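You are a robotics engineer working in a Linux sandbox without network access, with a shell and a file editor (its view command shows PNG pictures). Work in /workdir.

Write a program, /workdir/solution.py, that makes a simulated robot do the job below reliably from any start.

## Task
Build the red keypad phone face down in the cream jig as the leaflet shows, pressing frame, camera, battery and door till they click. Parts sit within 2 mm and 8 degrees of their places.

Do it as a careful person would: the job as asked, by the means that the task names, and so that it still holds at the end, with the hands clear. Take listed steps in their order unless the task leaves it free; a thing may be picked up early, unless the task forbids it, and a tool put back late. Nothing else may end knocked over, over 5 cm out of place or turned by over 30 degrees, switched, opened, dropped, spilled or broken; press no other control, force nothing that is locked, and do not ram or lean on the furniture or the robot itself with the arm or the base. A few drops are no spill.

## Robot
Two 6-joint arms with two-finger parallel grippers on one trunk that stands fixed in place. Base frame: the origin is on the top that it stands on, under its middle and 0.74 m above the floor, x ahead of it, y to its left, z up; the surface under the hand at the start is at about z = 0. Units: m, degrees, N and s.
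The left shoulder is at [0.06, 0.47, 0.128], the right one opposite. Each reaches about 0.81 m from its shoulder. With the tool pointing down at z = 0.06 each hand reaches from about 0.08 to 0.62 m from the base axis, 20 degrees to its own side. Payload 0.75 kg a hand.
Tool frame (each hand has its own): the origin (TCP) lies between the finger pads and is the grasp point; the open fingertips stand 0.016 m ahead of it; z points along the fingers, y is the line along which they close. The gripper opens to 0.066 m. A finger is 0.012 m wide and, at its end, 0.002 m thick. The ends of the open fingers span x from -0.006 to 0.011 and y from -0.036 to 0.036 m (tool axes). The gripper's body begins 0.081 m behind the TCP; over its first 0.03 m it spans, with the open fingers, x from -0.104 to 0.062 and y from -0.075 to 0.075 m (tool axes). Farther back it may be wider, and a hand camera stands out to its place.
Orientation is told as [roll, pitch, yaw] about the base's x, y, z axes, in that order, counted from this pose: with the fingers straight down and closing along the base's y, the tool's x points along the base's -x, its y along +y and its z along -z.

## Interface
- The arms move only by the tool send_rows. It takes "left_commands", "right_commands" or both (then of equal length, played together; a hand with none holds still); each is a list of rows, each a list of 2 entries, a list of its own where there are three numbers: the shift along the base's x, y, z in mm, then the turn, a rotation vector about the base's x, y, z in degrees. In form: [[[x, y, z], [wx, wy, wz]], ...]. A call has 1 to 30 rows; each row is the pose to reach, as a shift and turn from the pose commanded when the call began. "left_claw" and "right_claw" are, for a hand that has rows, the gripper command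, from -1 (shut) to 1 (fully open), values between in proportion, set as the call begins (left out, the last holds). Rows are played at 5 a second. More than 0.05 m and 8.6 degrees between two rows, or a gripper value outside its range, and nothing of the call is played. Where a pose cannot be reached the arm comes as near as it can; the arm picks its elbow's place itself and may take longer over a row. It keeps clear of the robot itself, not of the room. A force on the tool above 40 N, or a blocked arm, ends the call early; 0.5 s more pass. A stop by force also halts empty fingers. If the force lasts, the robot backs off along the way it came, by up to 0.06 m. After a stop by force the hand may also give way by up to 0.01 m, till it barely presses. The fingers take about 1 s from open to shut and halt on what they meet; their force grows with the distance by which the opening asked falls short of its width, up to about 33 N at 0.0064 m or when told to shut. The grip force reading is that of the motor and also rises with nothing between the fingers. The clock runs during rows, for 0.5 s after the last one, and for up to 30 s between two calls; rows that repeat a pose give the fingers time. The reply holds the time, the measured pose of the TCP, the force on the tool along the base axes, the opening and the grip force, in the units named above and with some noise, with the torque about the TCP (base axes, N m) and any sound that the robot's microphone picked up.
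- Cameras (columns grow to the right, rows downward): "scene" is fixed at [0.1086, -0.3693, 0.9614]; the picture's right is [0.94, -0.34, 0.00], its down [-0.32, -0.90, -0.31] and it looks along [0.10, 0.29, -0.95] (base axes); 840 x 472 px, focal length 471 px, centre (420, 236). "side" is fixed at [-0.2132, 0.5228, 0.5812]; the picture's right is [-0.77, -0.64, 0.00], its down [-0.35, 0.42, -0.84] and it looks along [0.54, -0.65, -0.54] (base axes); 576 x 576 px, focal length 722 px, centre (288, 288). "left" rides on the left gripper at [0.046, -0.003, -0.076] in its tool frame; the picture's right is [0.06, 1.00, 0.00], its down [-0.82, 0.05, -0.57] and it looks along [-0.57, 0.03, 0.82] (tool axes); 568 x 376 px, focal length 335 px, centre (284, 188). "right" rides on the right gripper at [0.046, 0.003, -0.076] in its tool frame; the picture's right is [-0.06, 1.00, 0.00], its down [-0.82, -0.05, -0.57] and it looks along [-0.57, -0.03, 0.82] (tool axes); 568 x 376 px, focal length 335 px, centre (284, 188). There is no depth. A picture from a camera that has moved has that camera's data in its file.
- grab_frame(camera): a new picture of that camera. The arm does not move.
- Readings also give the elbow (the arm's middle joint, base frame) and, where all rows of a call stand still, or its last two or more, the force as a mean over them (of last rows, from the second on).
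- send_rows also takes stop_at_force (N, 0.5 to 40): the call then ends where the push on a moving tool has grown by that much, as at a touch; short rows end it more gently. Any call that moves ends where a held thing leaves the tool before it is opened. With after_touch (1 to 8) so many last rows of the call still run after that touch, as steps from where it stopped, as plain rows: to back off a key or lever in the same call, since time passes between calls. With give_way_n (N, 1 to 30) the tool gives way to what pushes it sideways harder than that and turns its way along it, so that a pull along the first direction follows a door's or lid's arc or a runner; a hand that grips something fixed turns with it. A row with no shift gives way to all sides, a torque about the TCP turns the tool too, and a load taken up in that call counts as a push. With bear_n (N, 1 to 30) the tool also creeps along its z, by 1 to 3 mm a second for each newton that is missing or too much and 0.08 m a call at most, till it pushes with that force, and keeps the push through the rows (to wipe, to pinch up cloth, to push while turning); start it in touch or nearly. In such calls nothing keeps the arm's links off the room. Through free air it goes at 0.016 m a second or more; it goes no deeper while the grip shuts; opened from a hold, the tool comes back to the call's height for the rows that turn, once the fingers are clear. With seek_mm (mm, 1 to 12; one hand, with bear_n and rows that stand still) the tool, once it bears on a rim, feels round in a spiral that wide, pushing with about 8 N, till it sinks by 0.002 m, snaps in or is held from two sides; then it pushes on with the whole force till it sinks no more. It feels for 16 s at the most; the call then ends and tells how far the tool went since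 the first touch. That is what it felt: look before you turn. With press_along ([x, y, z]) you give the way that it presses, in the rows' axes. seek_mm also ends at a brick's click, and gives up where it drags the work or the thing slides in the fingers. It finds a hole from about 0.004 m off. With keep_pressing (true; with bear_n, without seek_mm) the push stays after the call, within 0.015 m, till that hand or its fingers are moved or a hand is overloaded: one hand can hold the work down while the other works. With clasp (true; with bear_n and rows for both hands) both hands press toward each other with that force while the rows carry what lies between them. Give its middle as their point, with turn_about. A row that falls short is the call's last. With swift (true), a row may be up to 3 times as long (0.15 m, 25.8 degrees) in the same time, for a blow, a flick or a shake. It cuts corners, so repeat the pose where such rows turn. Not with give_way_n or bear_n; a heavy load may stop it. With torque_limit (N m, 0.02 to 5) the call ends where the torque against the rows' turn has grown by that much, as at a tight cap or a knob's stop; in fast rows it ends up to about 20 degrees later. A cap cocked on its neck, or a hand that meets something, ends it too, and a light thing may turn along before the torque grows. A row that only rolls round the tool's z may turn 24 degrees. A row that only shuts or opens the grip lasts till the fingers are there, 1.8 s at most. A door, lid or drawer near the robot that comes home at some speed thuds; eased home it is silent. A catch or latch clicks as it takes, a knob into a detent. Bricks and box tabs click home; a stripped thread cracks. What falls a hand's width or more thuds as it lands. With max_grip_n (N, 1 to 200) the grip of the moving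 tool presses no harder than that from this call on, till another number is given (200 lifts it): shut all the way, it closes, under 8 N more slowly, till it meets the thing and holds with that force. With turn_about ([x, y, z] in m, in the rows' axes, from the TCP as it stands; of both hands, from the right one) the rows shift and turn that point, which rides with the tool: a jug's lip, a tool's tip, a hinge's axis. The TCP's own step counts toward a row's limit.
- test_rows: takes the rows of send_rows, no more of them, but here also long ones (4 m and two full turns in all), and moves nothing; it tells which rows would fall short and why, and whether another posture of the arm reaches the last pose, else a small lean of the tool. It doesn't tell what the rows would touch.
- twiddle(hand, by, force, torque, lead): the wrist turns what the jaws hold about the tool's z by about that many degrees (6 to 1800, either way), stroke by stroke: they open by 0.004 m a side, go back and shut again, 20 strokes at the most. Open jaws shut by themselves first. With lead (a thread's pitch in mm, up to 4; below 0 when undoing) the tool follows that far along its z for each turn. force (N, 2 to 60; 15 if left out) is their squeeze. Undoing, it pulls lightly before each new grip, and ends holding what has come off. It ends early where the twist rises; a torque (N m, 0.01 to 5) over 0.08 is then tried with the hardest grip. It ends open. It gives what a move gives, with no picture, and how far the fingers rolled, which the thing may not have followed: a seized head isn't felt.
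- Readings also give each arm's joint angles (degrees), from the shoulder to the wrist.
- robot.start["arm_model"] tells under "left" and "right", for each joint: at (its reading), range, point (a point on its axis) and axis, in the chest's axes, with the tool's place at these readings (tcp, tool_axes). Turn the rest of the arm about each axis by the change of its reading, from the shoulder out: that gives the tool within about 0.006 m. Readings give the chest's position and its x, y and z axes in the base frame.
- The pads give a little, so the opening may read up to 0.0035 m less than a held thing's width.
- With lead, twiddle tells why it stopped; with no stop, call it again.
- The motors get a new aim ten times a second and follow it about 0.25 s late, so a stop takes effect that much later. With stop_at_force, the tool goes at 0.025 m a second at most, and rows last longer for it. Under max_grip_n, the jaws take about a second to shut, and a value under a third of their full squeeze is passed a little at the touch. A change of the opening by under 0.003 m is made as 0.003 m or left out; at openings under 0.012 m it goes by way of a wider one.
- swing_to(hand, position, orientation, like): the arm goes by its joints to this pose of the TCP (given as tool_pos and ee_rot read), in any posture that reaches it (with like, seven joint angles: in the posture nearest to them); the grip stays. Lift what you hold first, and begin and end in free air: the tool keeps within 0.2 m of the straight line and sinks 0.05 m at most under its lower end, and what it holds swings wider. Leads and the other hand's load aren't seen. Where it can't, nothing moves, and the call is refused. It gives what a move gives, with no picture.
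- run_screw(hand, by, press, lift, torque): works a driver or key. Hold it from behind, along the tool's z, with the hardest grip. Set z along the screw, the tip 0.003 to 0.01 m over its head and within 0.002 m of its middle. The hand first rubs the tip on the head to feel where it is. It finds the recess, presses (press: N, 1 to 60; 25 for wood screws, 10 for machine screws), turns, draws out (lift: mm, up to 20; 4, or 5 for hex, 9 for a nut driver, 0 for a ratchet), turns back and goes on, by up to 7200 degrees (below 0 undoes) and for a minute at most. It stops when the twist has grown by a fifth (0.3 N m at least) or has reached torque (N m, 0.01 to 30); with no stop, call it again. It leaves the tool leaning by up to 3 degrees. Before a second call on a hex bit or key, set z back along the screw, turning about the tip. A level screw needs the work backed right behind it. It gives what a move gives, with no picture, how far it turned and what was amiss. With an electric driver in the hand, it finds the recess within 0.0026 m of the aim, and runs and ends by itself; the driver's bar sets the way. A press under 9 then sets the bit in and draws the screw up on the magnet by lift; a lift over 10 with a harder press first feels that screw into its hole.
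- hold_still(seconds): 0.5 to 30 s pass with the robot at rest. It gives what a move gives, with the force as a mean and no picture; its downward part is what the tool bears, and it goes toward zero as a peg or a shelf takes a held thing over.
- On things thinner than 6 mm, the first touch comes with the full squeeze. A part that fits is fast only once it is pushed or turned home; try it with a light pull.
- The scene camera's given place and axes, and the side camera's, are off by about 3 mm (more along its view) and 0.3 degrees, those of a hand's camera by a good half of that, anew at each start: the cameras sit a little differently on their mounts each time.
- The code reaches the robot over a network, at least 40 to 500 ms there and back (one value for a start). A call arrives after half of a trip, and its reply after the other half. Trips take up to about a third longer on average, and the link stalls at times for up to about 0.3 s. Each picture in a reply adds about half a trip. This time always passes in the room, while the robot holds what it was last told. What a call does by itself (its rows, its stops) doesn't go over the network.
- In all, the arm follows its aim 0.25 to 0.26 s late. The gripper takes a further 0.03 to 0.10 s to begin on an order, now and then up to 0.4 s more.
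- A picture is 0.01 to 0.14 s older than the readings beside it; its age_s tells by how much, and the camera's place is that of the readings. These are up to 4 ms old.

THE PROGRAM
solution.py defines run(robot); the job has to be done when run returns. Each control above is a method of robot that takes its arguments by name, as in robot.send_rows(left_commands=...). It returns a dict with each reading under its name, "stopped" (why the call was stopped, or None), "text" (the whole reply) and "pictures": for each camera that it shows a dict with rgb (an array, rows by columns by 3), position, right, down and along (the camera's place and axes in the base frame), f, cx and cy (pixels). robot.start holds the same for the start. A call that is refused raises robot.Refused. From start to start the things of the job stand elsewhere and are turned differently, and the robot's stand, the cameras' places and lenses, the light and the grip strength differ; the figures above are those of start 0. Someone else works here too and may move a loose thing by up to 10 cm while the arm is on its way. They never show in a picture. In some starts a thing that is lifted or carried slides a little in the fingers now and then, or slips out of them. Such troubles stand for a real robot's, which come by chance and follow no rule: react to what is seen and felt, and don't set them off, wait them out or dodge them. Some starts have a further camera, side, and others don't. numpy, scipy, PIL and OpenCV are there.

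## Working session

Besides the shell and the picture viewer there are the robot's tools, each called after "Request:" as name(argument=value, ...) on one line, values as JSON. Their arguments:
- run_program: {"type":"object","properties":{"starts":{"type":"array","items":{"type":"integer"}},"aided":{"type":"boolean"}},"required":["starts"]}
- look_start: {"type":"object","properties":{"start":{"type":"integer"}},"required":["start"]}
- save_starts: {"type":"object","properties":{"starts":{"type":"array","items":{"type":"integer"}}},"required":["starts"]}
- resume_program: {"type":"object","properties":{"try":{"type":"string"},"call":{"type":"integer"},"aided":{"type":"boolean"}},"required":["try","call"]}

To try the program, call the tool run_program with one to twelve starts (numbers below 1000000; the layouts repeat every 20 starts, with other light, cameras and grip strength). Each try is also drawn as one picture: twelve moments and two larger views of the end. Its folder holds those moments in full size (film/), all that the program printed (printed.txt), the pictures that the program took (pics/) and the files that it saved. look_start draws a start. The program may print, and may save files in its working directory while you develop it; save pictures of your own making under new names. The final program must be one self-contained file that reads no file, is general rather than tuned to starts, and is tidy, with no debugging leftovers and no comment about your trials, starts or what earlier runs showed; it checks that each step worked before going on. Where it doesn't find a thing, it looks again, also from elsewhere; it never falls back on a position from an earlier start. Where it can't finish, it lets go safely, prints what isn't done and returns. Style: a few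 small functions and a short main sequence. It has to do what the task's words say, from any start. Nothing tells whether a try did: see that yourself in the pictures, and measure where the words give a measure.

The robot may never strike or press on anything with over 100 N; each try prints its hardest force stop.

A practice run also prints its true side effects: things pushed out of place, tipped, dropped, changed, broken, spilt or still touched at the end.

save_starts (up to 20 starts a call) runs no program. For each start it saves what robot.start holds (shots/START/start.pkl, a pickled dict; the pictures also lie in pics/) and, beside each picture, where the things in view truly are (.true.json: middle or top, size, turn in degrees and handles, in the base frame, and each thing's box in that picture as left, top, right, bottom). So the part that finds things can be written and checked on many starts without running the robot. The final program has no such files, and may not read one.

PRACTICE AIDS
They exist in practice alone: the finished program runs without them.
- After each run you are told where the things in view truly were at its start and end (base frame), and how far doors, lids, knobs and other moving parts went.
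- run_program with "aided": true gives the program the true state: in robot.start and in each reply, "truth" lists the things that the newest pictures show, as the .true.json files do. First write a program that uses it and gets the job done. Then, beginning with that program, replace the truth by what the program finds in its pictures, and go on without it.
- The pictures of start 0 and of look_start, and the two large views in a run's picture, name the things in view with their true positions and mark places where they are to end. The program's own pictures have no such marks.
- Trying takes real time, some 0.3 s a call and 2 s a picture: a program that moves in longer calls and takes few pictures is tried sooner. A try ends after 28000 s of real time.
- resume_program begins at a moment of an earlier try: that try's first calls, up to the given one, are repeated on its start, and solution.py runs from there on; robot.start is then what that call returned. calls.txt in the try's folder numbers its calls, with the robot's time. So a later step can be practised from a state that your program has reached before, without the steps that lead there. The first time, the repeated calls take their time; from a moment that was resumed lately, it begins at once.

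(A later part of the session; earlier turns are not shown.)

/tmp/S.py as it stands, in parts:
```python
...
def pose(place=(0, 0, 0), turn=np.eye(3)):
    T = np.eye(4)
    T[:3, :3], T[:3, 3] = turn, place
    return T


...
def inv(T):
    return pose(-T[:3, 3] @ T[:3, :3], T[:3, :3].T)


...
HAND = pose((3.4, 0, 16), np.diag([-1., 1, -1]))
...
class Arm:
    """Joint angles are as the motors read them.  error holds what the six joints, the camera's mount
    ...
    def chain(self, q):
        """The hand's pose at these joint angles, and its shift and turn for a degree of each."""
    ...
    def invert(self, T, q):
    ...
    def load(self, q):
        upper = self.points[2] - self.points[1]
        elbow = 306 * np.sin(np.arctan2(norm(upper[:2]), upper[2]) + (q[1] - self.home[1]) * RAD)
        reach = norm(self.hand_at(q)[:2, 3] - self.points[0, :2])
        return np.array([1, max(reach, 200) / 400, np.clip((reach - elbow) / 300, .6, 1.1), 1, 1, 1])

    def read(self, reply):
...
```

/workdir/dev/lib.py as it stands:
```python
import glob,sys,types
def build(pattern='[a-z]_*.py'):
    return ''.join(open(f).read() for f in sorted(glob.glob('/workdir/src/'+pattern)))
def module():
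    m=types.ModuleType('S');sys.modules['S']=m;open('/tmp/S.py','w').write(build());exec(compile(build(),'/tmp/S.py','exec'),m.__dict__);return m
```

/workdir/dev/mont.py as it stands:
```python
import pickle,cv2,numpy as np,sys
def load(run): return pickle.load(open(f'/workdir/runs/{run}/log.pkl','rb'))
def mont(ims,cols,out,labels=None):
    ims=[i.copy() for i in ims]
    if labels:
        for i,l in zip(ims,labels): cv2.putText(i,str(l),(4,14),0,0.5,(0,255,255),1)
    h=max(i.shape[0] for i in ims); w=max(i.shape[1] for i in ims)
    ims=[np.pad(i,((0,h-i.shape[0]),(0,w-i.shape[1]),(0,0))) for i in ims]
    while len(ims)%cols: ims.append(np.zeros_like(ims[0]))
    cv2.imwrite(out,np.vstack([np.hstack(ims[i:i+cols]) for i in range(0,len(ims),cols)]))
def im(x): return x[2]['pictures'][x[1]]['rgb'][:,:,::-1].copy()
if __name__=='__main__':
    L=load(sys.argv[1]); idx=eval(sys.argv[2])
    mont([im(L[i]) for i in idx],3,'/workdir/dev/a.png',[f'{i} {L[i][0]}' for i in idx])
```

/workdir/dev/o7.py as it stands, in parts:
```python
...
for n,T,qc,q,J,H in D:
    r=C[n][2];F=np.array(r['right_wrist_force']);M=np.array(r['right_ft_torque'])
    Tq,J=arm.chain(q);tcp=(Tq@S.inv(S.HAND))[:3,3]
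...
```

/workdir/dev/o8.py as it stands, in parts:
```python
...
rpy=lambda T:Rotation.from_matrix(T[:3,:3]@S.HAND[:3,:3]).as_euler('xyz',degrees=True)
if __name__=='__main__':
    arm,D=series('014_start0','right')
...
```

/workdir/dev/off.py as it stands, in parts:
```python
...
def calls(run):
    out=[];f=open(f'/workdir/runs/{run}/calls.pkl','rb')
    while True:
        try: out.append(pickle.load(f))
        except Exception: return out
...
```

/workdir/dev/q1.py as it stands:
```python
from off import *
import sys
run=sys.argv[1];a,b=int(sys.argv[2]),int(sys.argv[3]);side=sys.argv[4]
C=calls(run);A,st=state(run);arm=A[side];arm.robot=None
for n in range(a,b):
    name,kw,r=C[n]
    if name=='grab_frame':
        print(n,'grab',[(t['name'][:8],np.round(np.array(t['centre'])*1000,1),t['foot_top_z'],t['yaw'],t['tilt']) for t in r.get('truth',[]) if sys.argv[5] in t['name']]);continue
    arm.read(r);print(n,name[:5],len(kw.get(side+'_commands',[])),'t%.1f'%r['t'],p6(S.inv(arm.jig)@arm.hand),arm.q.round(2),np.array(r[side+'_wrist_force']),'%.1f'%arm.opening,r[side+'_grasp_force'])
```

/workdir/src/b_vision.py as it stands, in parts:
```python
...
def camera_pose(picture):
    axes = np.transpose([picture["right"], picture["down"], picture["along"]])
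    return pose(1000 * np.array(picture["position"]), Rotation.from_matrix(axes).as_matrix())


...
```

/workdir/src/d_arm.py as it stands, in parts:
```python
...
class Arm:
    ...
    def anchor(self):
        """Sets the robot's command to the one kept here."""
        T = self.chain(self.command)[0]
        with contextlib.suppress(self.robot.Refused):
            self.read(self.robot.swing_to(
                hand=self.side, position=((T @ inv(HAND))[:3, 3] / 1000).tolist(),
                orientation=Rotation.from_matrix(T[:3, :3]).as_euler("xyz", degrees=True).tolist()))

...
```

```bash
cd /workdir/dev; python q1.py 028_start2 160 190 right 'micro'; echo; python q1.py 028_start1 440 470 right 'loud'; grep -v "rec #" ../runs/028_start1/printed.txt | cut -c1-190 | head -120
```

```text
160 send_ 1 t261.6 [ 273.43  -98.72    6.02   -0.32    0.06 -155.23] [ 64.28 -10.28 142.24   1.67  47.09 -47.9 ] [ 1.4 -0.2 -0.6] 7.0 23.6
161 send_ 3 t262.8 [ 274.11  -98.25   18.58   -0.46    0.24 -155.34] [ 64.32 -12.35 141.16   1.4   50.25 -47.6 ] [ 0.  -0.4 -2.9] 7.0 23.6
162 send_ 16 t266.6 [-48.78  -1.87  12.11   0.01   0.41 179.81] [ 69.11  50.16  46.68   1.92  82.84 -18.49] [0.9 2.2 2.1] 7.0 24.3
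163 grab [('micropho', array([258.,  58.,  23.]), [0.021, 0.025], -90.0, 1)]
164 send_ 5 t268.4 [-49.26  -0.41  10.66  -0.29   0.51 179.68] [ 69.11  50.51  46.29   1.6   82.87 -18.32] [-3.7 -8.5 -0.5] 7.0 24.3
165 send_ 4 t269.8 [-50.64  -0.03   7.57  -0.27   0.59 179.68] [ 69.12  51.19  45.58   1.59  82.97 -18.31] [1.5 5.4 0. ] 7.0 24.2
166 send_ 4 t271.2 [-49.96  -0.11   8.28  -0.25   0.65 179.67] [ 69.11  51.03  45.77   1.59  83.02 -18.32] [2.3 6.9 0.9] 7.0 23.8
167 send_ 4 t272.6 [-49.62  -0.43   5.87  -0.26   0.66 179.7 ] [ 69.13  50.98  46.31   1.58  82.52 -18.31] [0.4 1.1 0.2] 7.0 23.5
168 send_ 4 t274.0 [-49.31  -0.52   6.38  -0.25   0.69 179.7 ] [ 69.13  50.9   46.38   1.58  82.57 -18.31] [ 0.3  2.1 -1. ] 7.0 24.2
169 send_ 4 t275.4 [-50.19  -0.19   6.36  -0.38   0.49 179.71] [ 69.15  50.91  46.35   1.52  82.34 -18.3 ] [2.  5.9 0.6] 7.0 23.9
170 send_ 4 t276.8 [-48.98  -0.61   6.5   -0.27   0.79 179.71] [ 69.15  50.89  46.38   1.52  82.67 -18.3 ] [ 0.3 -1.8 -0.2] 7.0 23.8
171 send_ 4 t278.2 [-49.84  -0.23   6.67  -0.33   0.57 179.7 ] [ 69.13  50.91  46.3    1.54  82.5  -18.31] [0.7 0.2 0.4] 7.0 23.3
172 grab [('micropho', array([259.,  59.,  18.]), [0.016, 0.019], -90.0, 1)]
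173 send_ 1 t279.3 [-50.21  -0.22   4.35  -0.4    0.4  179.72] [ 69.15  50.89  46.77   1.53  81.86 -18.31] [ 2.2  8.  -0.4] 14.0 0.0
174 send_ 6 t281.2 [-49.99  -0.44  26.86  -0.32   0.46 179.37] [ 69.15  50.17  43.84   1.59  85.61 -18.01] [ 0.8  3.  -2.3] 14.0 0.1
175 send_ 1 t282.7 [-50.57  -0.73  29.21  -0.29   0.18 179.32] [ 69.15  49.93  43.83   1.71  85.6  -17.97] [ 0.5  2.6 -1.9] 65.9 0.1
176 grab [('micropho', array([259.,  59.,  15.]), [0.013, 0.016], -90.0, 0)]
177 send_ 2 t284.0 [-49.14   0.89  12.41  -0.28   0.24 179.59] [ 68.94  50.24  46.46   1.71  82.71 -18.41] [-0.5 -1.2  2.2] 51.7 0.0
178 send_ 5 t285.6 [-48.03   0.02   6.57  -0.15   0.7  179.13] [ 68.99  50.63  46.85   1.67  82.41 -17.89] [-1.2 -3.   0.1] 41.0 9.0
179 send_ 4 t287.0 [-49.81   0.43   7.13  -0.29   0.29 179.19] [ 69.02  50.66  46.68   1.68  82.12 -17.93] [2.7 5.9 0.2] 41.0 8.8
180 send_ 4 t288.4 [-48.95  -0.05   8.35  -0.26   0.44 179.2 ] [ 69.04  50.48  46.79   1.66  82.34 -17.92] [-0.4 -1.8 -0.4] 41.0 9.5
181 send_ 4 t289.8 [-49.85   0.24   8.51  -0.31   0.17 179.2 ] [ 69.03  50.45  46.81   1.7   82.08 -17.93] [1.1 2.2 0.2] 41.0 8.9
182 send_ 6 t291.6 [-49.8   -0.18   5.59  -0.27   0.08 179.22] [ 69.04  50.42  47.43   1.77  81.41 -17.94] [ 1.2  2.6 10.5] 41.0 8.4
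183 send_ 6 t293.4 [-50.1    0.03   5.99  -0.32   0.07 179.22] [ 69.05  50.49  47.23   1.72  81.53 -17.93] [1.5 4.6 1.7] 41.0 9.1
184 send_ 7 t295.4 [-52.61   1.18  32.25  -0.55  -0.46 178.92] [ 69.05  49.86  43.37   1.69  85.43 -17.66] [ 4.7 13.3  0.1] 40.9 8.9
185 send_ 1 t296.5 [-52.29   1.32  33.34  -0.68  -0.6  178.88] [ 69.06  49.53  43.8    1.61  85.17 -17.61] [ 5.4 13.4  0. ] 65.9 0.1
186 grab [('micropho', array([261.,  66.,  18.]), [0.016, 0.021], -91.0, 8)]
187 send_ 18 t301.1 [398.25  -9.32 178.56  -0.06  -0.15 109.86] [ 21.7  -28.6  121.33   2.52  86.42   4.  ] [3.1 1.1 1.8] 65.9 0.0
188 swing 0 t301.9 [398.32  -9.45 178.54   0.03  -0.16 109.75] [ 21.59 -28.64 121.37   2.62  86.42   3.99] [3.3 2.2 2.3] 65.9 0.2
189 send_ 0 t305.3 [398.82  -9.69 177.97   0.03  -0.06 109.55] [ 21.49 -28.64 121.48   2.62  86.41   4.09] [ 2.3  1.1 -0.1] 65.9 0.1

440 send_ 1 t660.6 [150.02   1.17   5.82  -0.18  -0.32 156.27] [ 59.22  16.88 107.13  -3.03  57.22  -7.25] [ 0.9  0.7 -0.1] 17.0 5.8
441 send_ 5 t662.2 [149.15   1.66  19.05  -0.13  -0.5  156.55] [ 59.2   15.61 106.12  -2.92  59.34  -7.63] [-0.2 -0.1 -3.4] 17.0 5.8
442 send_ 10 t664.8 [ -42.85  -14.98   18.72   -0.06    0.24 -179.73] [ 71.16  49.01  48.61  -3.01  84.31 -19.69] [-1.4 -5.9  0.8] 17.0 6.2
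443 grab [('loudspea', array([245.,  51.,  31.]), [0.028, 0.033], -89.0, 1)]
444 send_ 6 t666.7 [ -43.94  -10.78   16.58   -0.04    0.61 -179.52] [ 70.84  50.27  46.64  -3.13  85.37 -20.23] [ 0.7 -0.2 -0.8] 17.0 6.1
445 send_ 4 t668.0 [ -45.31   -9.51   16.29   -0.19    0.28 -179.71] [ 70.77  50.39  46.44  -3.15  85.07 -20.1 ] [3.3 9.3 0.1] 17.0 6.0
446 send_ 4 t669.4 [ -44.01   -9.02   18.57   -0.12    0.35 -179.81] [ 70.67  50.08  46.6   -3.11  85.32 -20.11] [1.3 0.3 0. ] 17.0 6.2
447 send_ 4 t670.8 [ -44.35   -9.01   15.78   -0.2     0.19 -179.81] [ 70.68  50.07  47.15  -3.13  84.6  -20.09] [2.5 6.2 0.6] 17.0 5.6
448 send_ 4 t672.1 [ -42.59   -9.95   17.36   -0.11    0.42 -179.84] [ 70.71  49.69  47.58  -3.12  84.8  -20.03] [-1.  -6.5 -0.4] 17.0 6.3
449 send_ 4 t673.5 [ -42.02  -10.11   12.75   -0.01    0.66 -179.85] [ 70.7   49.98  47.92  -3.11  84.43 -20.02] [-2.2 -6.8 -1.6] 17.0 5.3
450 send_ 4 t674.9 [ -41.67  -10.02   13.54   -0.01    0.73 -179.85] [ 70.68  49.93  47.85  -3.14  84.6  -20.03] [ 1.4  2.4 -0.7] 17.0 5.6
451 send_ 4 t676.2 [ -44.12   -9.31   15.37   -0.21    0.15 -179.86] [ 70.7   49.93  47.5   -3.12  84.35 -20.02] [ 2.7  5.6 -0.1] 17.0 4.8
452 send_ 4 t677.6 [ -43.78   -9.42   15.08   -0.19    0.24 -179.85] [ 70.7   49.95  47.52  -3.14  84.4  -20.02] [ 1.3  3.9 -0.9] 17.0 5.8
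453 send_ 4 t679.0 [ -43.81   -8.92   16.77   -0.2     0.28 -179.91] [ 70.66  49.98  47.14  -3.15  84.78 -20.  ] [-2.1 -4.8 -0.4] 17.0 5.7
454 send_ 4 t680.3 [ -42.07   -9.51   15.15   -0.03    0.62 -179.92] [ 70.64  49.91  47.58  -3.12  84.79 -20.01] [-2.  -5.2 -1. ] 17.0 5.9
455 send_ 4 t681.7 [ -43.15   -9.36   15.16   -0.12    0.34 -179.92] [ 70.66  49.9   47.59  -3.11  84.5  -19.99] [-0.4 -1.4 -0.1] 17.0 5.6
456 grab [('loudspea', array([251.,  51.,  28.]), [0.025, 0.031], -89.0, 6)]
457 send_ 1 t683.0 [ -43.15   -9.23   15.26   -0.17    0.34 -179.92] [ 70.67  49.89  47.59  -3.15  84.49 -19.99] [0.9 1.9 0.1] 24.0 0.1
458 send_ 7 t684.9 [ -45.83   -8.47   45.51   -0.5    -0.71 -179.62] [ 70.71  48.66  44.1   -3.1   88.1  -20.32] [ 2.5  8.8 -1.4] 24.0 0.1
459 send_ 2 t685.9 [ -39.95   -8.25   38.52   -0.53   -0.75 -179.71] [ 70.48  46.96  48.61  -3.11  85.24 -20.41] [ 4.7 11.9  0. ] 24.0 0.0
460 send_ 1 t687.3 [ -39.83   -7.83   38.71   -0.64   -0.76 -179.71] [ 70.47  46.91  48.68  -3.21  85.18 -20.41] [ 2.2  8.2 -1.8] 65.6 0.1
461 grab [('loudspea', array([251.,  47.,  25.]), [0.021, 0.028], -89.0, 8)]
462 send_ 2 t688.7 [ -40.38  -12.63   15.25   -0.29   -0.07 -179.78] [ 70.89  48.26  50.67  -3.13  82.61 -19.88] [0.2 2.6 2.3] 50.5 0.1
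463 send_ 8 t691.1 [ -39.86   -9.3    17.31   -0.56   -0.41 -179.61] [ 70.6   47.91  50.92  -3.26  82.3  -20.31] [-1.5 -1.9 -0.4] 14.6 0.1
464 send_ 4 t692.5 [ -41.27   -8.83   16.02   -0.75   -0.86 -179.61] [ 70.61  47.86  51.27  -3.28  81.51 -20.29] [3.2 8.4 0.5] 0.0 0.1
465 send_ 4 t693.9 [ -40.51   -8.76   17.21   -0.66   -0.63 -179.63] [ 70.58  47.88  51.    -3.28  82.01 -20.31] [ 2.7  7.3 -0.4] 0.0 0.1
466 send_ 6 t695.6 [ -40.04   -8.87   15.91   -0.65   -0.65 -179.69] [ 70.57  47.78  51.44  -3.27  81.65 -20.26] [ 1.7  2.3 10.7] 0.0 0.2
467 send_ 6 t697.4 [ -40.98   -9.16   16.13   -0.65   -0.86 -179.63] [ 70.6   47.78  51.39  -3.19  81.5  -20.3 ] [2.  2.6 0.8] 0.0 0.0
468 send_ 7 t699.3 [ -42.31   -8.91   44.67   -0.81   -1.4  -179.37] [ 70.65  46.61  48.1   -3.14  85.4  -20.59] [ 1.3  0.4 -3.2] 0.0 0.0
469 send_ 18 t703.7 [405.16 -14.78 177.69  -0.03   0.33 108.99] [ 22.77 -28.24 121.39  -2.23  88.52   3.09] [3.2 2.4 2.1] 65.9 0.0
survey [('jig', array([252.,   2.,  12., -90.])), ('fron', array([249., 187.,   0., -92.])), ('disp', array([322., 147.,  16., -94.])), ('keym', array([329., 224.,   0., -94.])), ('circ', ar
cal right [ 0.12 -1.11 -0.12  2.12 -0.96 -0.02  0.14 -0.28 -0.67 -0.05 -0.12 -0.1  -0.26  0.86] [258.31  14.7   11.93   0.     0.   -89.22] t 56.6
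cal left [ 2.26 -0.43 -0.07 -3.03 -1.35  1.3  -1.64  0.07  0.35 -0.07  0.1  -0.25  0.57  0.18] [253.68   8.3   12.02  -0.    -0.   -91.63] t 102.3
 located #53 front housing left [249.03 193.06  15.56 -92.35] true [251. 195.  16.  23. -91.   0.]
   settle True 10 calls [-0.09  0.09 -0.17 -0.04  0.1  -0.21]
 picked #65 width 47.3 force 12.8 hold [-0.24  0.   -1.72  0.02 -0.    0.15]
   aim #67 1.00 1.00 hold [-0.29  0.04 -1.8  -0.18  0.15  0.15] on seat [-0.23 -1.02  9.33 -0.41  0.37 -0.25] base [0. 0. 0.]
   settle True 2 calls [ 0.09 -0.08 -0.43 -0.08  0.14 -0.02]
   settle True 7 calls [ 0.28  0.28 -0.23 -0.08  0.07 -0.  ]
   aim #77 0.96 0.99 hold [-0.28  0.05 -1.83 -0.19  0.12  0.14] on seat [ 0.3   0.01  2.98 -0.04  0.06  0.03] base [0. 0. 0.]
 inspect #81 True 0.98 [ 0.39  0.03 -0.32 -0.45 -0.13 -0.01] true [260.  10.  12.  19. -90.   0.]
   settle True 2 calls [ 0.32 -0.5   0.69  0.05 -0.05 -0.17]
 press #87 0.19 True F 3
 inspect #89 True 0.98 [ 0.55  0.09 -0.36 -0.44 -0.19 -0.01] true [260.  10.  12.  19. -90.   0.]
FIT #89 t158 front housing
 located #93 display left [325.8  151.26  17.01 -92.56] true [328. 155.  16.  19. -91.   0.]
   settle True 3 calls [-0.09 -0.31  0.08 -0.37  0.37  0.14]
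 picked #98 width 33.5 force 8.9 hold [-1.15  0.   -1.58  0.03  0.01 -0.15]
   aim #100 0.86 1.00 0.92 hold [-1.09  0.02 -1.65  0.07 -0.06  0.02] on seat [ 0.89 -4.48  8.05 -0.36  0.64 -0.22] base [ 0.42  0.07 -0.15]
   settle True 3 calls [ 0.22 -0.4   0.25 -0.03 -0.15 -0.19]
   settle True 5 calls [-0.06  0.17  0.35 -0.1   0.02 -0.26]
   aim #109 0.80 1.00 0.91 hold [-0.96  0.03 -1.67  0.33 -1.22  0.02] on seat [ 0.37  0.12  3.31  0.16 -1.15 -0.23] base [ 0.44  0.19 -0.07]
 inspect #113 True 0.80 [ 0.51  0.08  0.36  0.13  0.9  -0.21] true [260. -13.  13.  16. -90.   0.]
   settle True 3 calls [-0.21  0.35 -0.51 -0.07  0.17 -0.13]
 press #120 0.70 True F 3
 inspect #122 True 0.86 [-0.21 -0.23  0.16  0.04  1.2  -0.29] true [260. -11.  13.  16. -90.   0.]
FIT #122 t205 display
 located #126 keymat left [328.5  227.05  16.62 -92.47] true [329. 231.  16.  19. -91.   0.]
   settle True 3 calls [ 0.23 -0.5  -0.28  0.04 -0.11 -0.1 ]
 picked #131 width 35.4 force 8.4 hold [-0.22  0.   -0.81 -0.01  0.12  0.2 ]
   aim #133 0.88 0.97 0.96 hold [ 0.55  0.15 -0.97 -0.54  0.14  0.23] on seat [-1.47 -2.11  9.8  -0.57  0.21 -0.46] base [-0.5  -0.15 -0.02]
   settle True 1 calls [-0.45 -0.33  1.2  -0.13  0.06  0.14]
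   settle True 6 calls [ 0.12 -0.06  0.39 -0.15  0.13 -0.07]
   aim #141 0.95 0.94 0.88 hold [ 0.59  0.15 -1.06 -0.71  0.07  0.15] on seat [-0.05 -0.13  3.47 -0.36  0.14 -0.13] base [-0.49 -0.14  0.02]
 inspect #145 True 0.90 [ 0.37 -0.02  0.3  -0.95 -1.34 -0.89] true [260.  32.  13.  17. -91.   0.]
   settle True 1 calls [-0.08 -0.32  0.81 -0.01  0.02 -0.16]
 press #150 0.40 True F 3
 inspect #152 True 0.96 [ 0.34 -0.05  0.39 -0.81 -1.05 -0.85] true [260.  32.  13.  17. -91.   0.]
FIT #152 t248 keymat
 located #158 microphone right [ 173.01 -154.85   16.61 -111.97] true [ 172. -159.   16.   19. -113.    0.]
   settle True 7 calls [ 0.14  0.62  0.05 -0.01 -0.09  0.22]
 picked #167 width 7.0 force 23.2 hold [ -1.66   0.    -1.15  -0.02  -0.5  179.77]
   aim #169 0.94 1.00 0.98 hold [  0.29  -0.04  -1.11  -0.03  -0.72 179.78] on seat [-2.58  0.08 13.07 -0.22 -0.29 -0.13] base [-0.36 -0.16 -0.01]
   settle True 3 calls [-0.13  0.17  0.22 -0.11 -0.02  0.13]
   settle True 10 calls [ 0.04  0.13 -0.18 -0.06  0.19  0.04]
   aim #183 0.71 1.00 0.98 hold [  0.37  -0.02  -1.11  -0.02  -0.41 179.79] on seat [0.07 0.17 3.07 0.08 0.12 0.04] base [-0.36 -0.16 -0.01]
 inspect #187 True 0.67 [-0.08  0.4   0.11  0.04  0.16  0.29] true [260.  59.  13.  18. -90.   8.]
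   settle True 6 calls [ 0.35 -0.27 -0.45 -0.08 -0.07  0.1 ]
 press #197 0.35 True F 3
 inspect #199 True 0.62 [ 0.1   0.3  -0.04  0.    0.38  0.02] true [260.  58.  13.  16. -91.   0.]
FIT #199 t318 microphone
 located #203 earpiece right [ 191.97 -108.72   16.93 -112.75] true [ 192. -112.   16.   19. -113.    0.]
   settle True 7 calls [-0.26 -0.16  0.21  0.01 -0.05  0.15]
 picked #212 width 11.1 force 12.8 hold [  0.05   0.    -1.18  -0.12  -0.15 179.76]
   aim #214 0.62 0.95 0.76 hold [  0.57  -0.07  -1.16  -0.14   0.18 179.76] on seat [ 0.39  1.79  9.49  0.08  0.28 -0.83] base [0.4  0.2  0.07]
   settle True 2 calls [-0.11  0.58 -0.91  0.01  0.02  0.03]
   settle True 4 calls [-0.12 -0.04 -0.   -0.02 -0.06  0.13]
   aim #221 0.52 0.95 0.74 hold [  0.62  -0.1   -1.17  -0.16   0.54 179.74] on seat [0.21 0.42 3.12 0.01 0.39 0.31] base [ 0.44 -0.03 -0.15]
   settle True 3 calls [-0.13 -0.23  0.11 -0.05 -0.38  0.14]
   aim #225 0.67 0.96 0.71 hold [  0.61  -0.1   -1.15  -0.16   0.71 179.75] on seat [0.1  0.23 3.21 0.01 0.56 0.2 ] base [ 0.44  0.01 -0.15]
 inspect #229 True 0.67 [-0.01  0.33  0.11 -0.03  0.37 -0.57] true [260. -39.  13.  16. -90.   0.]
   settle True 3 calls [ 0.53  0.03 -0.99  0.09  0.02 -0.13]
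 press #236 0.29 True F 3
 inspect #238 True 0.47 [ 0.1   0.43 -0.02 -0.01  0.35 -0.05] true [260. -40.  13.  16. -90.   0.]
FIT #238 t370 earpiece
 located #244 circuit board left [407.2  187.12  16.41 -92.31] true [409. 193.  16.  19. -91.   0.]
   settle True 3 calls [-0.33 -0.31 -0.18 -0.18  0.31 -0.15]
 picked #249 width 42.4 force 5.4 hold [-0.42  0.    0.79  0.1  -0.11  0.07]
   aim #251 0.79 0.99 0.97 hold [-0.42  0.17  1.07  0.32  0.38  0.01] on seat [ 0.63 -3.23  9.11 -0.1   0.55 -0.41] base [ 0.38 -0.02 -0.02]
   settle True 2 calls [ 0.28  0.39  0.32  0.1   0.02 -0.27]
   settle True 16 calls [-0.07 -0.08 -0.49 -0.01  0.06 -0.11]
   aim #270 0.87 0.99 1.00 hold [ 0.14 -0.01  0.13  0.2  -0.49  0.29] on seat [ 0.47 -0.25  1.66 -0.05 -0.8   0.15] base [ 0.38 -0.02 -0.02]
   settle False 24 calls [ 0.32  0.39 -0.26  0.19 -0.07 -0.14]
   aim #295 0.80 0.99 1.00 hold [ 0.19 -0.1  -0.    0.08 -0.56  0.29] on seat [ 0.22  0.32  2.75  0.09 -0.19 -0.1 ] base [ 0.38 -0.02 -0.02]
   settle True 2 calls [-0.03  0.1  -0.04  0.05 -0.12 -0.15]
   aim #298 0.80 1.00 1.00 hold [ 0.23 -0.07 -0.09  0.1  -0.63  0.3 ] on seat [ 0.04  0.17  2.8   0.02 -0.14 -0.11] base [ 0.38 -0.02 -0.02]
 inspect #302 True 0.87 [-0.62  0.1   0.31 -0.67  0.74  0.2 ] true [260.  10.  17.  20. -90.   0.]
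   settle True 6 calls [ 0.24 -0.34  0.49  0.03  0.01 -0.13]
 press #312 -0.13 True F 3
 inspect #314 True 0.86 [-0.69  0.01  0.32 -0.14  0.8   0.25] true [260.  10.  17.  20. -90.   0.]
FIT #314 t474 circuit board
 located #318 middle frame left [104.94  87.51   0.44 158.59] true [109.  86.   0.   9. 160.   0.]
   settle True 6 calls [-0.32 -0.05 -0.1  -0.28 -0.02  0.29]
 picked #326 width 47.3 force 14.9 hold [ 0.39  0.   -2.61 -0.04 -0.03  0.08]
   aim #328 0.95 1.00 0.00 hold [ 0.45  0.03 -2.33 -0.06  0.29  0.37] on seat [-1.12  1.98 12.17 -0.15  0.58  0.87] base [ 0.38 -0.12  0.06]
   settle True 5 calls [-0.88 -0.01  0.68 -0.09  0.29  0.01]
   settle True 8 calls [-0.1  -0.22  0.17 -0.03  0.12  0.07]
   aim #342 0.96 0.98 0.00 hold [ 0.41  0.04 -2.32 -0.07  0.59  0.36] on seat [-0.36  0.02  4.75 -0.05  0.44  0.09] base [ 0.38 -0.12  0.06]
 inspect #346 True 0.96 [-0.23  0.01  0.98 -0.18  0.55  0.07] true [260.  10.  17.  26. -90.   0.]
   settle True 3 calls [-0.35 -0.54  0.48  0.06  0.29  0.09]
   ! #355 send_rows None ['heard: snap']
 press #357 -0.59 True F 20
 inspect #359 True 0.96 [-0.72  0.   -0.11 -0.22  0.57  0.1 ] true [260.  10.  16.  25. -90.   0.]
FIT #359 t539 middle frame
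 located #365 camera right [ 154.2  -201.23   16.9  -112.41] true [ 153. -205.   16.   22. -113.    0.]
   settle True 3 calls [ 0.26  0.26 -0.12  0.13  0.07  0.14]
 picked #370 width 8.4 force 8.0 hold [ -0.51   0.    -1.34  -0.11  -0.02 179.78]
   aim #372 0.72 0.93 0.96 hold [ -1.38  -0.03  -1.36  -0.14  -0.01 179.78] on seat [ 2.34 -1.61 11.24 -0.12 -0.22 -0.14] base [-0.42 -0.13  0.07]
   settle True 1 calls [-0.22  0.11  0.84 -0.11 -0.1  -0.05]
   settle True 5 calls [ 0.1   0.03 -0.15 -0.08  0.01 -0.15]
   aim #379 0.72 0.96 0.96 hold [ -1.49  -0.03  -1.36  -0.12   0.21 179.78] on seat [-0.09  0.12  3.12  0.12  0.17 -0.09] base [-0.49 -0.16  0.  ]
 inspect #383 True 0.55 [-0.5   0.1   0.02  0.13 -0.03 -0.  ] true [260. -32.  23.  28. -91.   0.]
   settle True 4 calls [ 0.37 -0.38  0.01  0.07 -0.04 -0.14]
   ! #389 send_rows None ['heard: snap']
 press #391 -0.39 True F 4
 inspect #393 True 0.61 [-0.15  0.02 -0.01  0.09  0.63  0.59] true [260. -32.  21.  27. -91.   0.]
FIT #393 t589 camera
 located #397 vibration motor right [ 240.02 -187.31   16.09 -112.86] true [ 239. -192.   16.   19. -113.    0.]
   settle True 6 calls [-0.02 -0.36 -0.07 -0.03  0.08  0.45]
 picked #405 width 8.6 force 16.9 hold [ -0.43   0.    -0.93  -0.1   -0.05 179.73]
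   aim #407 0.80 1.00 1.00 hold [  0.09   0.03  -0.89  -0.09   0.52 179.73] on seat [ 1.39 -2.24  8.18  0.01  0.01  0.23] base [-0.27 -0.04  0.14]
   settle True 4 calls [-0.32 -0.48 -0.32 -0.07 -0.29  0.2 ]
   settle True 6 calls [ 0.12  0.26  0.5   0.04 -0.02  0.25]
   aim #418 0.85 1.00 1.00 hold [  0.     0.03  -0.86  -0.08   1.24 179.73] on seat [-0.24  0.1   3.74 -0.04  0.77  0.23] base [ 0.15 -0.25  0.13]
 inspect #422 True 0.67 [ 0.07 -0.    0.08 -0.03  0.48  0.  ] true [272.  51.  21.  25. -89.   0.]
   settle True 3 calls [-0.49  0.42 -1.   -0.02  0.16  0.19]
 press #429 0.03 True F 3
 inspect #431 True 0.69 [ 0.08 -0.01  0.09 -0.18  0.36  0.  ] true [272.  51.  21.  25. -89.   0.]
FIT #431 t644 vibration motor
 located #435 loudspeaker right [ 260.59 -136.57   15.91 -112.82] true [ 260. -141.   16.   21. -113.    0.]
```

```bash
cd /workdir/dev; cat > q2.py <<'E'
from off import *
import sys
def replay(run,side):
    """per call: commanded joint rows, q before, q after, spring deflection from the wrench"""
    C=calls(run);rob=types.SimpleNamespace(start=C[0][2]);arm=S.Arm(rob,side);out=[]
    cmd=arm.chain(arm.command)[0]@S.inv(S.HAND);known=False
    for n,(name,kw,r) in enumerate(C):
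        if n==0 or r is None or name=='grab_frame': continue
        q0=arm.q.copy();arm.read(r)
        if name=='swing_to' and kw['hand']==side:
            cmd=S.pose(1000*np.array(kw['position']),Rotation.from_euler('xyz',kw['orientation'],degrees=True).as_matrix()@S.HAND[:3,:3]);known=True
        rows=kw.get(side+'_commands')
        if not rows: continue
        Ts=[S.pose(cmd[:3,3]+a,cv2.Rodrigues(np.array(b)*S.RAD)[0]@cmd[:3,:3]) for a,b in rows];cmd=Ts[-1]
        if not known: continue
        qs=np.array([arm.invert(T@S.HAND,arm.q) for T in Ts])
        T,J=arm.chain(arm.q);F=np.array(r[side+'_wrist_force']);M=np.array(r[side+'_ft_torque'])
        tcp=(T@S.inv(S.HAND))[:3,3];M=M+np.cross((tcp-T[:3,3])/1000,F)
        tau=J[:3].T@F/S.RAD/1000+J[3:].T@M
        out.append(dict(n=n,qs=qs,q0=q0,q=arm.q.copy(),tau=tau,J=J,load=arm.load(arm.q),rows=np.array(rows)))
    return out,arm
if __name__=='__main__':
    R,arm=replay(sys.argv[1],sys.argv[2])
    for d in R:
        if int(sys.argv[3])<=d['n']<int(sys.argv[4]):
            e=d['qs'][-1]-d['q'];w=-d['tau']/S.SPRINGS
            print(d['n'],len(d['qs']),'pulse',(d['qs'][0]-d['q'])[[0,1,2,4]],'dq',(d['q']-d['q0'])[[0,1,2,4]],'cmd-q',e[[0,1,2,4]],'defl',w[[0,1,2,4]],'res',(w-e)[[0,1,2,4]])
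E
python q2.py 028_start4 left 58 86; echo; python q2.py 028_start1 right 444 456
```

```text
58 5 pulse [ 0.15 -0.46 -0.85 -0.35] dq [ 0.    0.39 -0.   -0.32] cmd-q [ 0.15 -1.47 -0.86 -0.2 ] defl [ 0.43 -0.44 -0.56 -2.19] res [ 0.28  1.04  0.29 -2.  ]
59 4 pulse [ 0.5  -0.53 -1.8  -0.02] dq [ 0.01  0.02  0.55 -0.76] cmd-q [ 0.14 -1.51 -1.35  0.53] defl [0.81 0.36 0.86 4.65] res [0.67 1.87 2.21 4.13]
60 4 pulse [ 0.45 -1.94 -0.73  0.53] dq [ 0.12 -0.63 -0.04  0.46] cmd-q [ 0.06 -0.83 -1.35  0.06] defl [-0.33 -0.43 -0.78 -3.83] res [-0.4   0.4   0.57 -3.88]
61 4 pulse [ 0.07  0.1  -2.02  0.01] dq [-0.02  0.04  0.31 -0.56] cmd-q [ 0.07 -0.96 -1.42  0.46] defl [-0.31 -0.04  0.03  0.44] res [-0.38  0.92  1.45 -0.02]
62 4 pulse [ 0.06  0.15 -0.71 -1.74] dq [ 0.01  0.11  0.39 -0.1 ] cmd-q [ 0.06 -0.97 -1.35  0.02] defl [ 0.11 -0.43 -0.66 -2.91] res [ 0.04  0.54  0.69 -2.93]
63 4 pulse [ 0.05 -0.32 -1.37 -0.56] dq [ 0.02  0.54 -0.67  0.07] cmd-q [ 0.05 -1.46 -0.77 -0.02] defl [-0.3  -0.12 -0.07  0.02] res [-0.35  1.34  0.7   0.04]
64 4 pulse [ 0.07 -0.56 -1.06 -0.68] dq [-0.02  0.14 -0.25  0.17] cmd-q [ 0.07 -1.64 -0.53 -0.14] defl [-0.32 -0.16 -0.15 -0.39] res [-0.39  1.48  0.37 -0.24]
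65 4 pulse [ 0.06 -2.31 -1.12  1.12] dq [ 0.01 -0.31 -0.25  0.55] cmd-q [ 0.06 -1.25 -0.53 -0.53] defl [ 0.04 -0.23 -0.4  -1.95] res [-0.01  1.02  0.13 -1.42]
66 4 pulse [ 0.07 -0.86 -0.31 -0.93] dq [-0.01  0.59 -0.69 -0.1 ] cmd-q [ 0.07 -1.86  0.3  -0.54] defl [ 0.57 -0.33 -0.43 -1.67] res [ 0.5   1.53 -0.72 -1.13]
67 4 pulse [ 0.07 -2.8   0.82 -0.05] dq [-0.01 -0.01 -0.02 -0.04] cmd-q [ 0.07 -1.86  0.26 -0.43] defl [0.22 0.09 0.22 1.25] res [ 0.14  1.95 -0.04  1.68]
68 4 pulse [ 0.07 -2.53  0.23 -0.14] dq [ 0.   -0.36  0.61  0.16] cmd-q [ 0.07 -1.53 -0.37 -0.53] defl [-0.21 -0.4  -0.69 -3.36] res [-0.28  1.13 -0.32 -2.83]
69 4 pulse [ 0.07 -1.5  -0.16 -0.3 ] dq [ 0.    0.01  0.22 -0.71] cmd-q [ 0.07 -1.61 -0.24 -0.1 ] defl [0.1  0.36 0.68 3.39] res [0.03 1.97 0.92 3.49]
70 4 pulse [ 0.08 -1.51 -1.14  0.26] dq [-0.01  0.01 -0.09  0.52] cmd-q [ 0.08 -1.51 -0.56 -0.32] defl [-0.46 -0.31 -0.42 -1.74] res [-0.54  1.2   0.14 -1.42]
71 4 pulse [ 0.09 -2.35 -0.41  0.37] dq [-0.01 -0.09  0.    0.09] cmd-q [ 0.09 -1.37 -0.67 -0.36] defl [-0.42 -0.14 -0.36 -2.07] res [-0.5   1.24  0.3  -1.72]
72 4 pulse [ 0.07 -1.32 -0.63 -0.08] dq [ 0.02  0.    0.27 -0.63] cmd-q [ 0.07 -1.44 -0.71  0.12] defl [0.05 0.22 0.61 3.45] res [-0.02  1.67  1.32  3.33]
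73 4 pulse [ 0.05 -2.22 -1.    1.07] dq [ 0.02 -0.13 -0.54  0.77] cmd-q [ 0.05 -1.25 -0.38 -0.51] defl [ 0.46 -0.36 -0.72 -3.8 ] res [ 0.41  0.89 -0.34 -3.29]
74 4 pulse [-0.35 -0.79  1.12 -2.5 ] dq [ 0.01  0.43 -0.74  0.34] cmd-q [ 0.04 -1.77  0.61 -1.02] defl [-0.07 -0.39 -0.66 -3.16] res [-0.11  1.38 -1.28 -2.14]
75 4 pulse [-0.4  -0.88  0.43 -1.83] dq [-0.01  0.01  0.7  -0.6 ] cmd-q [ 0.02 -1.81 -0.11 -0.38] defl [-0.05 -0.07  0.01  0.47] res [-0.06  1.74  0.12  0.85]
76 4 pulse [-0.32 -1.7  -0.55 -0.08] dq [-0.13 -0.05 -0.16  0.26] cmd-q [ 0.12 -1.72  0.06 -0.68] defl [ 0.35 -0.16 -0.08  0.03] res [ 0.23  1.56 -0.15  0.71]
77 4 pulse [ 0.47 -1.76  0.3  -0.89] dq [ 0.1   0.04  0.33 -0.37] cmd-q [ 0.04 -1.86  0.17 -0.65] defl [-0.46 -0.14 -0.33 -1.8 ] res [-0.5   1.72 -0.5  -1.15]
78 4 pulse [ 0.05 -0.72 -1.1  -0.26] dq [-0.01 -0.06  0.14 -0.34] cmd-q [ 0.05 -1.65 -0.53  0.1 ] defl [0.27 0.13 0.57 3.59] res [0.21 1.79 1.1  3.49]
79 4 pulse [ 0.06 -2.48 -0.06  0.15] dq [-0.01 -0.13  0.15  0.3 ] cmd-q [ 0.06 -1.47 -0.72 -0.21] defl [ 0.06 -0.24 -0.32 -1.3 ] res [ 0.    1.22  0.4  -1.09]
80 4 pulse [ 0.06 -1.99 -0.77  0.71] dq [ 0.   -0.58  0.32 -0.08] cmd-q [ 0.06 -0.92 -1.02 -0.11] defl [ 0.   -0.33 -0.77 -4.28] res [-0.06  0.59  0.25 -4.16]
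81 4 pulse [ 0.06 -0.54 -0.97 -0.62] dq [-0.    0.59 -0.11 -0.4 ] cmd-q [ 0.06 -1.55 -0.72  0.14] defl [-0.15 -0.02  0.19  1.51] res [-0.22  1.53  0.91  1.37]
82 4 pulse [ 0.44 -2.39 -0.64  0.96] dq [ 0.05 -0.1   0.01  0.01] cmd-q [ 0.01 -1.41 -0.94  0.3 ] defl [-0.51  0.34  0.71  3.69] res [-0.52  1.74  1.65  3.39]
83 4 pulse [-0.38 -2.06 -1.39  1.57] dq [-0.04 -0.29 -0.43  0.57] cmd-q [ 0.04 -1.09 -0.65 -0.16] defl [-0.03 -0.06 -0.11 -0.59] res [-0.08  1.04  0.54 -0.43]
84 4 pulse [ 0.42 -0.15 -1.   -0.86] dq [ 0.05 -0.11  1.36 -1.16] cmd-q [-0.   -1.06 -1.72  0.79] defl [0.07 0.16 0.43 2.4 ] res [0.08 1.22 2.15 1.61]
85 4 pulse [-0.   -1.67 -2.12  2.09] dq [ 0.   -0.33 -0.25  0.28] cmd-q [-0.01 -0.68 -1.49  0.47] defl [0.17 0.15 0.15 0.41] res [ 0.18  0.82  1.63 -0.06]

444 6 pulse [-0.16 -1.3   0.44 -0.61] dq [-0.32  1.26 -1.97  1.06] cmd-q [-0.12 -1.98  0.27 -0.61] defl [ 0.45 -0.09 -0.05  0.06] res [ 0.57  1.89 -0.32  0.67]
445 4 pulse [-0.46 -1.04 -0.04 -0.9 ] dq [-0.06  0.13 -0.19 -0.3 ] cmd-q [-0.06 -2.12  0.49 -0.33] defl [-0.21  0.2   0.59  3.02] res [-0.15  2.32  0.1   3.34]
446 4 pulse [-0.39 -2.9   0.89 -0.05] dq [-0.11 -0.31  0.16  0.24] cmd-q [ 0.03 -1.75  0.2  -0.49] defl [ 0.74 -0.    0.03  0.12] res [ 0.71  1.75 -0.17  0.61]
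447 4 pulse [ 0.02 -2.82  0.72  0.24] dq [ 0.02 -0.01  0.55 -0.72] cmd-q [ 0.02 -1.66  0.04 -0.25] defl [0.07 0.18 0.42 1.93] res [0.05 1.85 0.38 2.18]
448 4 pulse [-0.01 -2.51  0.36  0.04] dq [ 0.03 -0.38  0.43  0.21] cmd-q [-0.01 -1.31 -0.36 -0.45] defl [ 0.89 -0.19 -0.44 -2.13] res [ 0.9   1.12 -0.08 -1.69]
449 4 pulse [-0.41 -0.48  0.12 -2.04] dq [-0.01  0.29  0.34 -0.37] cmd-q [ 0.01 -1.59 -0.62 -0.16] defl [ 0.12 -0.32 -0.53 -2.06] res [ 0.12  1.27  0.09 -1.91]
450 4 pulse [-0.42 -1.57 -1.29  0.4 ] dq [-0.01 -0.05 -0.06  0.17] cmd-q [ 0.01 -1.54 -0.67 -0.23] defl [ 0.31 -0.05  0.1   0.74] res [0.31 1.5  0.77 0.97]
451 4 pulse [-0.01 -0.4  -1.17 -0.26] dq [ 0.01 -0.   -0.36 -0.26] cmd-q [-0.01 -1.49 -0.45  0.12] defl [0.31 0.12 0.38 2.01] res [0.32 1.61 0.83 1.9 ]
452 4 pulse [-0.44 -1.65 -0.51  0.21] dq [0.   0.02 0.02 0.06] cmd-q [-0.01 -1.5  -0.49  0.07] defl [-0.17 -0.03  0.17  1.24] res [-0.16  1.46  0.66  1.17]
453 4 pulse [-0.46 -1.61 -0.37  0.  ] dq [-0.04  0.03 -0.39  0.38] cmd-q [-0.   -1.45 -0.36 -0.14] defl [-0.27 -0.15 -0.35 -1.63] res [-0.27  1.3   0.01 -1.49]
454 4 pulse [ 0.02 -2.59  0.23  0.03] dq [-0.02 -0.07  0.44  0.01] cmd-q [ 0.02 -1.45 -0.5  -0.37] defl [-0.1  -0.25 -0.43 -1.83] res [-0.11  1.21  0.08 -1.46]
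455 4 pulse [-0.   -1.35 -0.46 -0.23] dq [ 0.02 -0.01  0.01 -0.29] cmd-q [-0.   -1.47 -0.53 -0.03] defl [ 0.02 -0.04 -0.09 -0.42] res [ 0.02  1.44  0.44 -0.39]
```

```bash
cd /workdir; ls -la --time-style=+%H:%M runs | awk '{print $6,$7}' | tr '\n' ' '; echo; ls -lt --time-style=+%H:%M dev/*.py | awk '{print $6,$7,$5}' | sed 's/dev\///' | tr '\n' ';'; grep -l hold_still dev/*.py; ls runs/028_start1; for r in runs/01[0-9]_*; do echo $r $(wc -l < $r/calls.txt) $(head -c 150 $r/printed.txt | tr '\n' '|'); done
```

```text
  01:50 . 21:30 .. 20:47 002_start3 20:49 003_start0 20:55 004_start0 21:03 005_start0 21:09 006_start0 21:10 006_start5 21:11 007_start0 21:16 008_start0 21:22 009_start0 21:54 010_start0 22:02 011_start0 22:10 012_start0 22:14 013_start0 22:21 014_start0 23:39 015_start0 23:42 016_start0 23:49 017_start0 00:09 018_start0 00:16 019_start0 00:31 020_start0 00:39 021_start0 00:46 022_start0 00:52 023_start0 01:04 024_start0 01:09 025_start0 01:19 026_start0 01:36 027_start0 02:05 028_start1 01:59 028_start2 01:56 028_start4 
02:08 q2.py 1601;02:07 q1.py 603;01:49 x2.py 363;01:49 hooks.py 5080;01:22 x3.py 144;01:05 off.py 3963;00:57 t3.py 464;00:55 t2.py 1126;00:53 t1.py 915;00:27 p2.py 1001;00:11 x5.py 1050;00:10 p1.py 829;23:40 x4.py 1172;22:30 o9.py 568;22:23 o8.py 717;22:23 o7.py 855;22:15 o6.py 1090;22:12 o5.py 1150;22:07 o4.py 1136;21:56 o3.py 1291;21:55 o2.py 1306;21:55 o1.py 1106;21:51 x1.py 239;21:51 mk.py 250;21:47 s1.py 1146;21:44 n7.py 2045;21:44 lib.py 302;21:43 n6.py 1111;21:38 n5.py 555;21:35 n4.py 748;21:32 n3.py 297;21:32 n2.py 322;21:32 n1.py 458;21:30 gba.py 10269;21:28 m6.py 767;21:28 calcam.py 633;21:26 m5.py 1551;21:24 k1.py 2009;21:23 m4.py 1488;21:23 m3.py 732;21:10 f2.py 715;21:10 f1.py 1439;21:06 kin.py 4608;21:04 m2.py 1276;21:04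 vis.py 7610;20:59 base1.py 2154;20:57 m1.py 882;20:55 mont.py 797;20:47 base0.py 1256;20:46 top.py 768;20:46 sheet.py 425;dev/o5.py
calls.pkl
calls.txt
film
film.png
pics
printed.txt
solution.py
state_122.pkl
state_152.pkl
state_199.pkl
state_238.pkl
state_314.pkl
state_359.pkl
state_393.pkl
state_431.pkl
state_49.pkl
state_89.pkl
views.pkl
runs/010_start0 49 [('jig', [260.0, 7.0, 11.0, -90.0]), ('front housing', [213.0, 188.0, 0.0, -85.0]), ('display', [292.0, 146.0, 16.0, -83.0]), ('keymat', [286.0, 221.0
runs/011_start0 143 cal right [-2.51 0.52 -0.11 6.7 0.71 -5.2 -0.05 -0.75 0.39 0.07 -0.17 0.11 0.19 -0.68] [261.06 14.22 11.24 -0. -0.01 -90.17] t 53.0|cal
runs/012_start0 64 travel lead 0.28 -0.53 -0.76 0.02 -0.27 -0.12| +1.0 lead 0.28 -0.55 -0.71 0.02 -0.30 -0.12 d -0.00 -0.10 0.10| +2.1 lead 0.29 -0.52 -
runs/013_start0 56 centre -0.36 -0.83 0.53 0.11 0.08 0.11 | 0.00 0.00 0.00 0.20 0.10 -0.10 | 0.01 -1.20 -0.58 -0.15 -0.01 0.13 | -0.42 -0.43 0.39|tiny 0.01
runs/014_start0 245 x+| j0 0.0 0 0 0 0 0 0 0 0 0 0 0 0 0 -1 -1 -1 -1 -1 -1 -1 -1 -1 -1 -1 -1 -1 -1 -1 -1 -1| j1 -0.5 0 2 2 3 4 6 6 7 7 7 9 9 9 11 11 14 14 14 16 16 17 17
runs/015_start0 198 Ay+ dt 0.95| x -1 2 3 -7 10 0 1 0 -6 10 0 -4 -8 1 -3 6 -2 5 1 0 0 2 0| y 0 0 0 0 2 0 1 1 0 6 1 1 1 1 1 6 3 4 5 2 3 2 3| z 1 0 -5 1 -1 1 0 0 0 1 0 0
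runs/016_start0 125 like j4 dt 0.75| x 2 1 1 1 0 1 0 2 0 1 0 -1 -13 0 1 0 0 1 -1 0 0 -1 -18| y 0 0 -1 1 -2 0 0 0 0 0 0 0 2 0 0 0 0 0 0 0 0 -1 -4| z 1 1 0 1 3 0 1 0 0 0
runs/017_start0 134 left (2, 3) (0.3, 0.7, 0.3)|3,7,26 -4,-6,-1 -14,8,-11 -5,-1,-31 8,-4,-4 6,-1,-1 -3,-4,-3 | turn [-0.3 -0.2 -0.1] [-0.28 0.12 -0.1 ] sd [0.02 0.12 0.
runs/018_start0 190 calls 190 sim 244.5 real 239 cpu 1|
runs/019_start0 237 l 110 False 24 T18,5,28/3 T2,5,14/-3 -1,4,10/-1 7,5,5/-1 2,-5,3/-1 -3,-2,-8/-2 -17,-3,-7/-2 -4,-3,-6/-2 -13,1,-4/-2 0,2,-1/-2 9,-2,4/-1 3,0,1/-3 6,0,2
```

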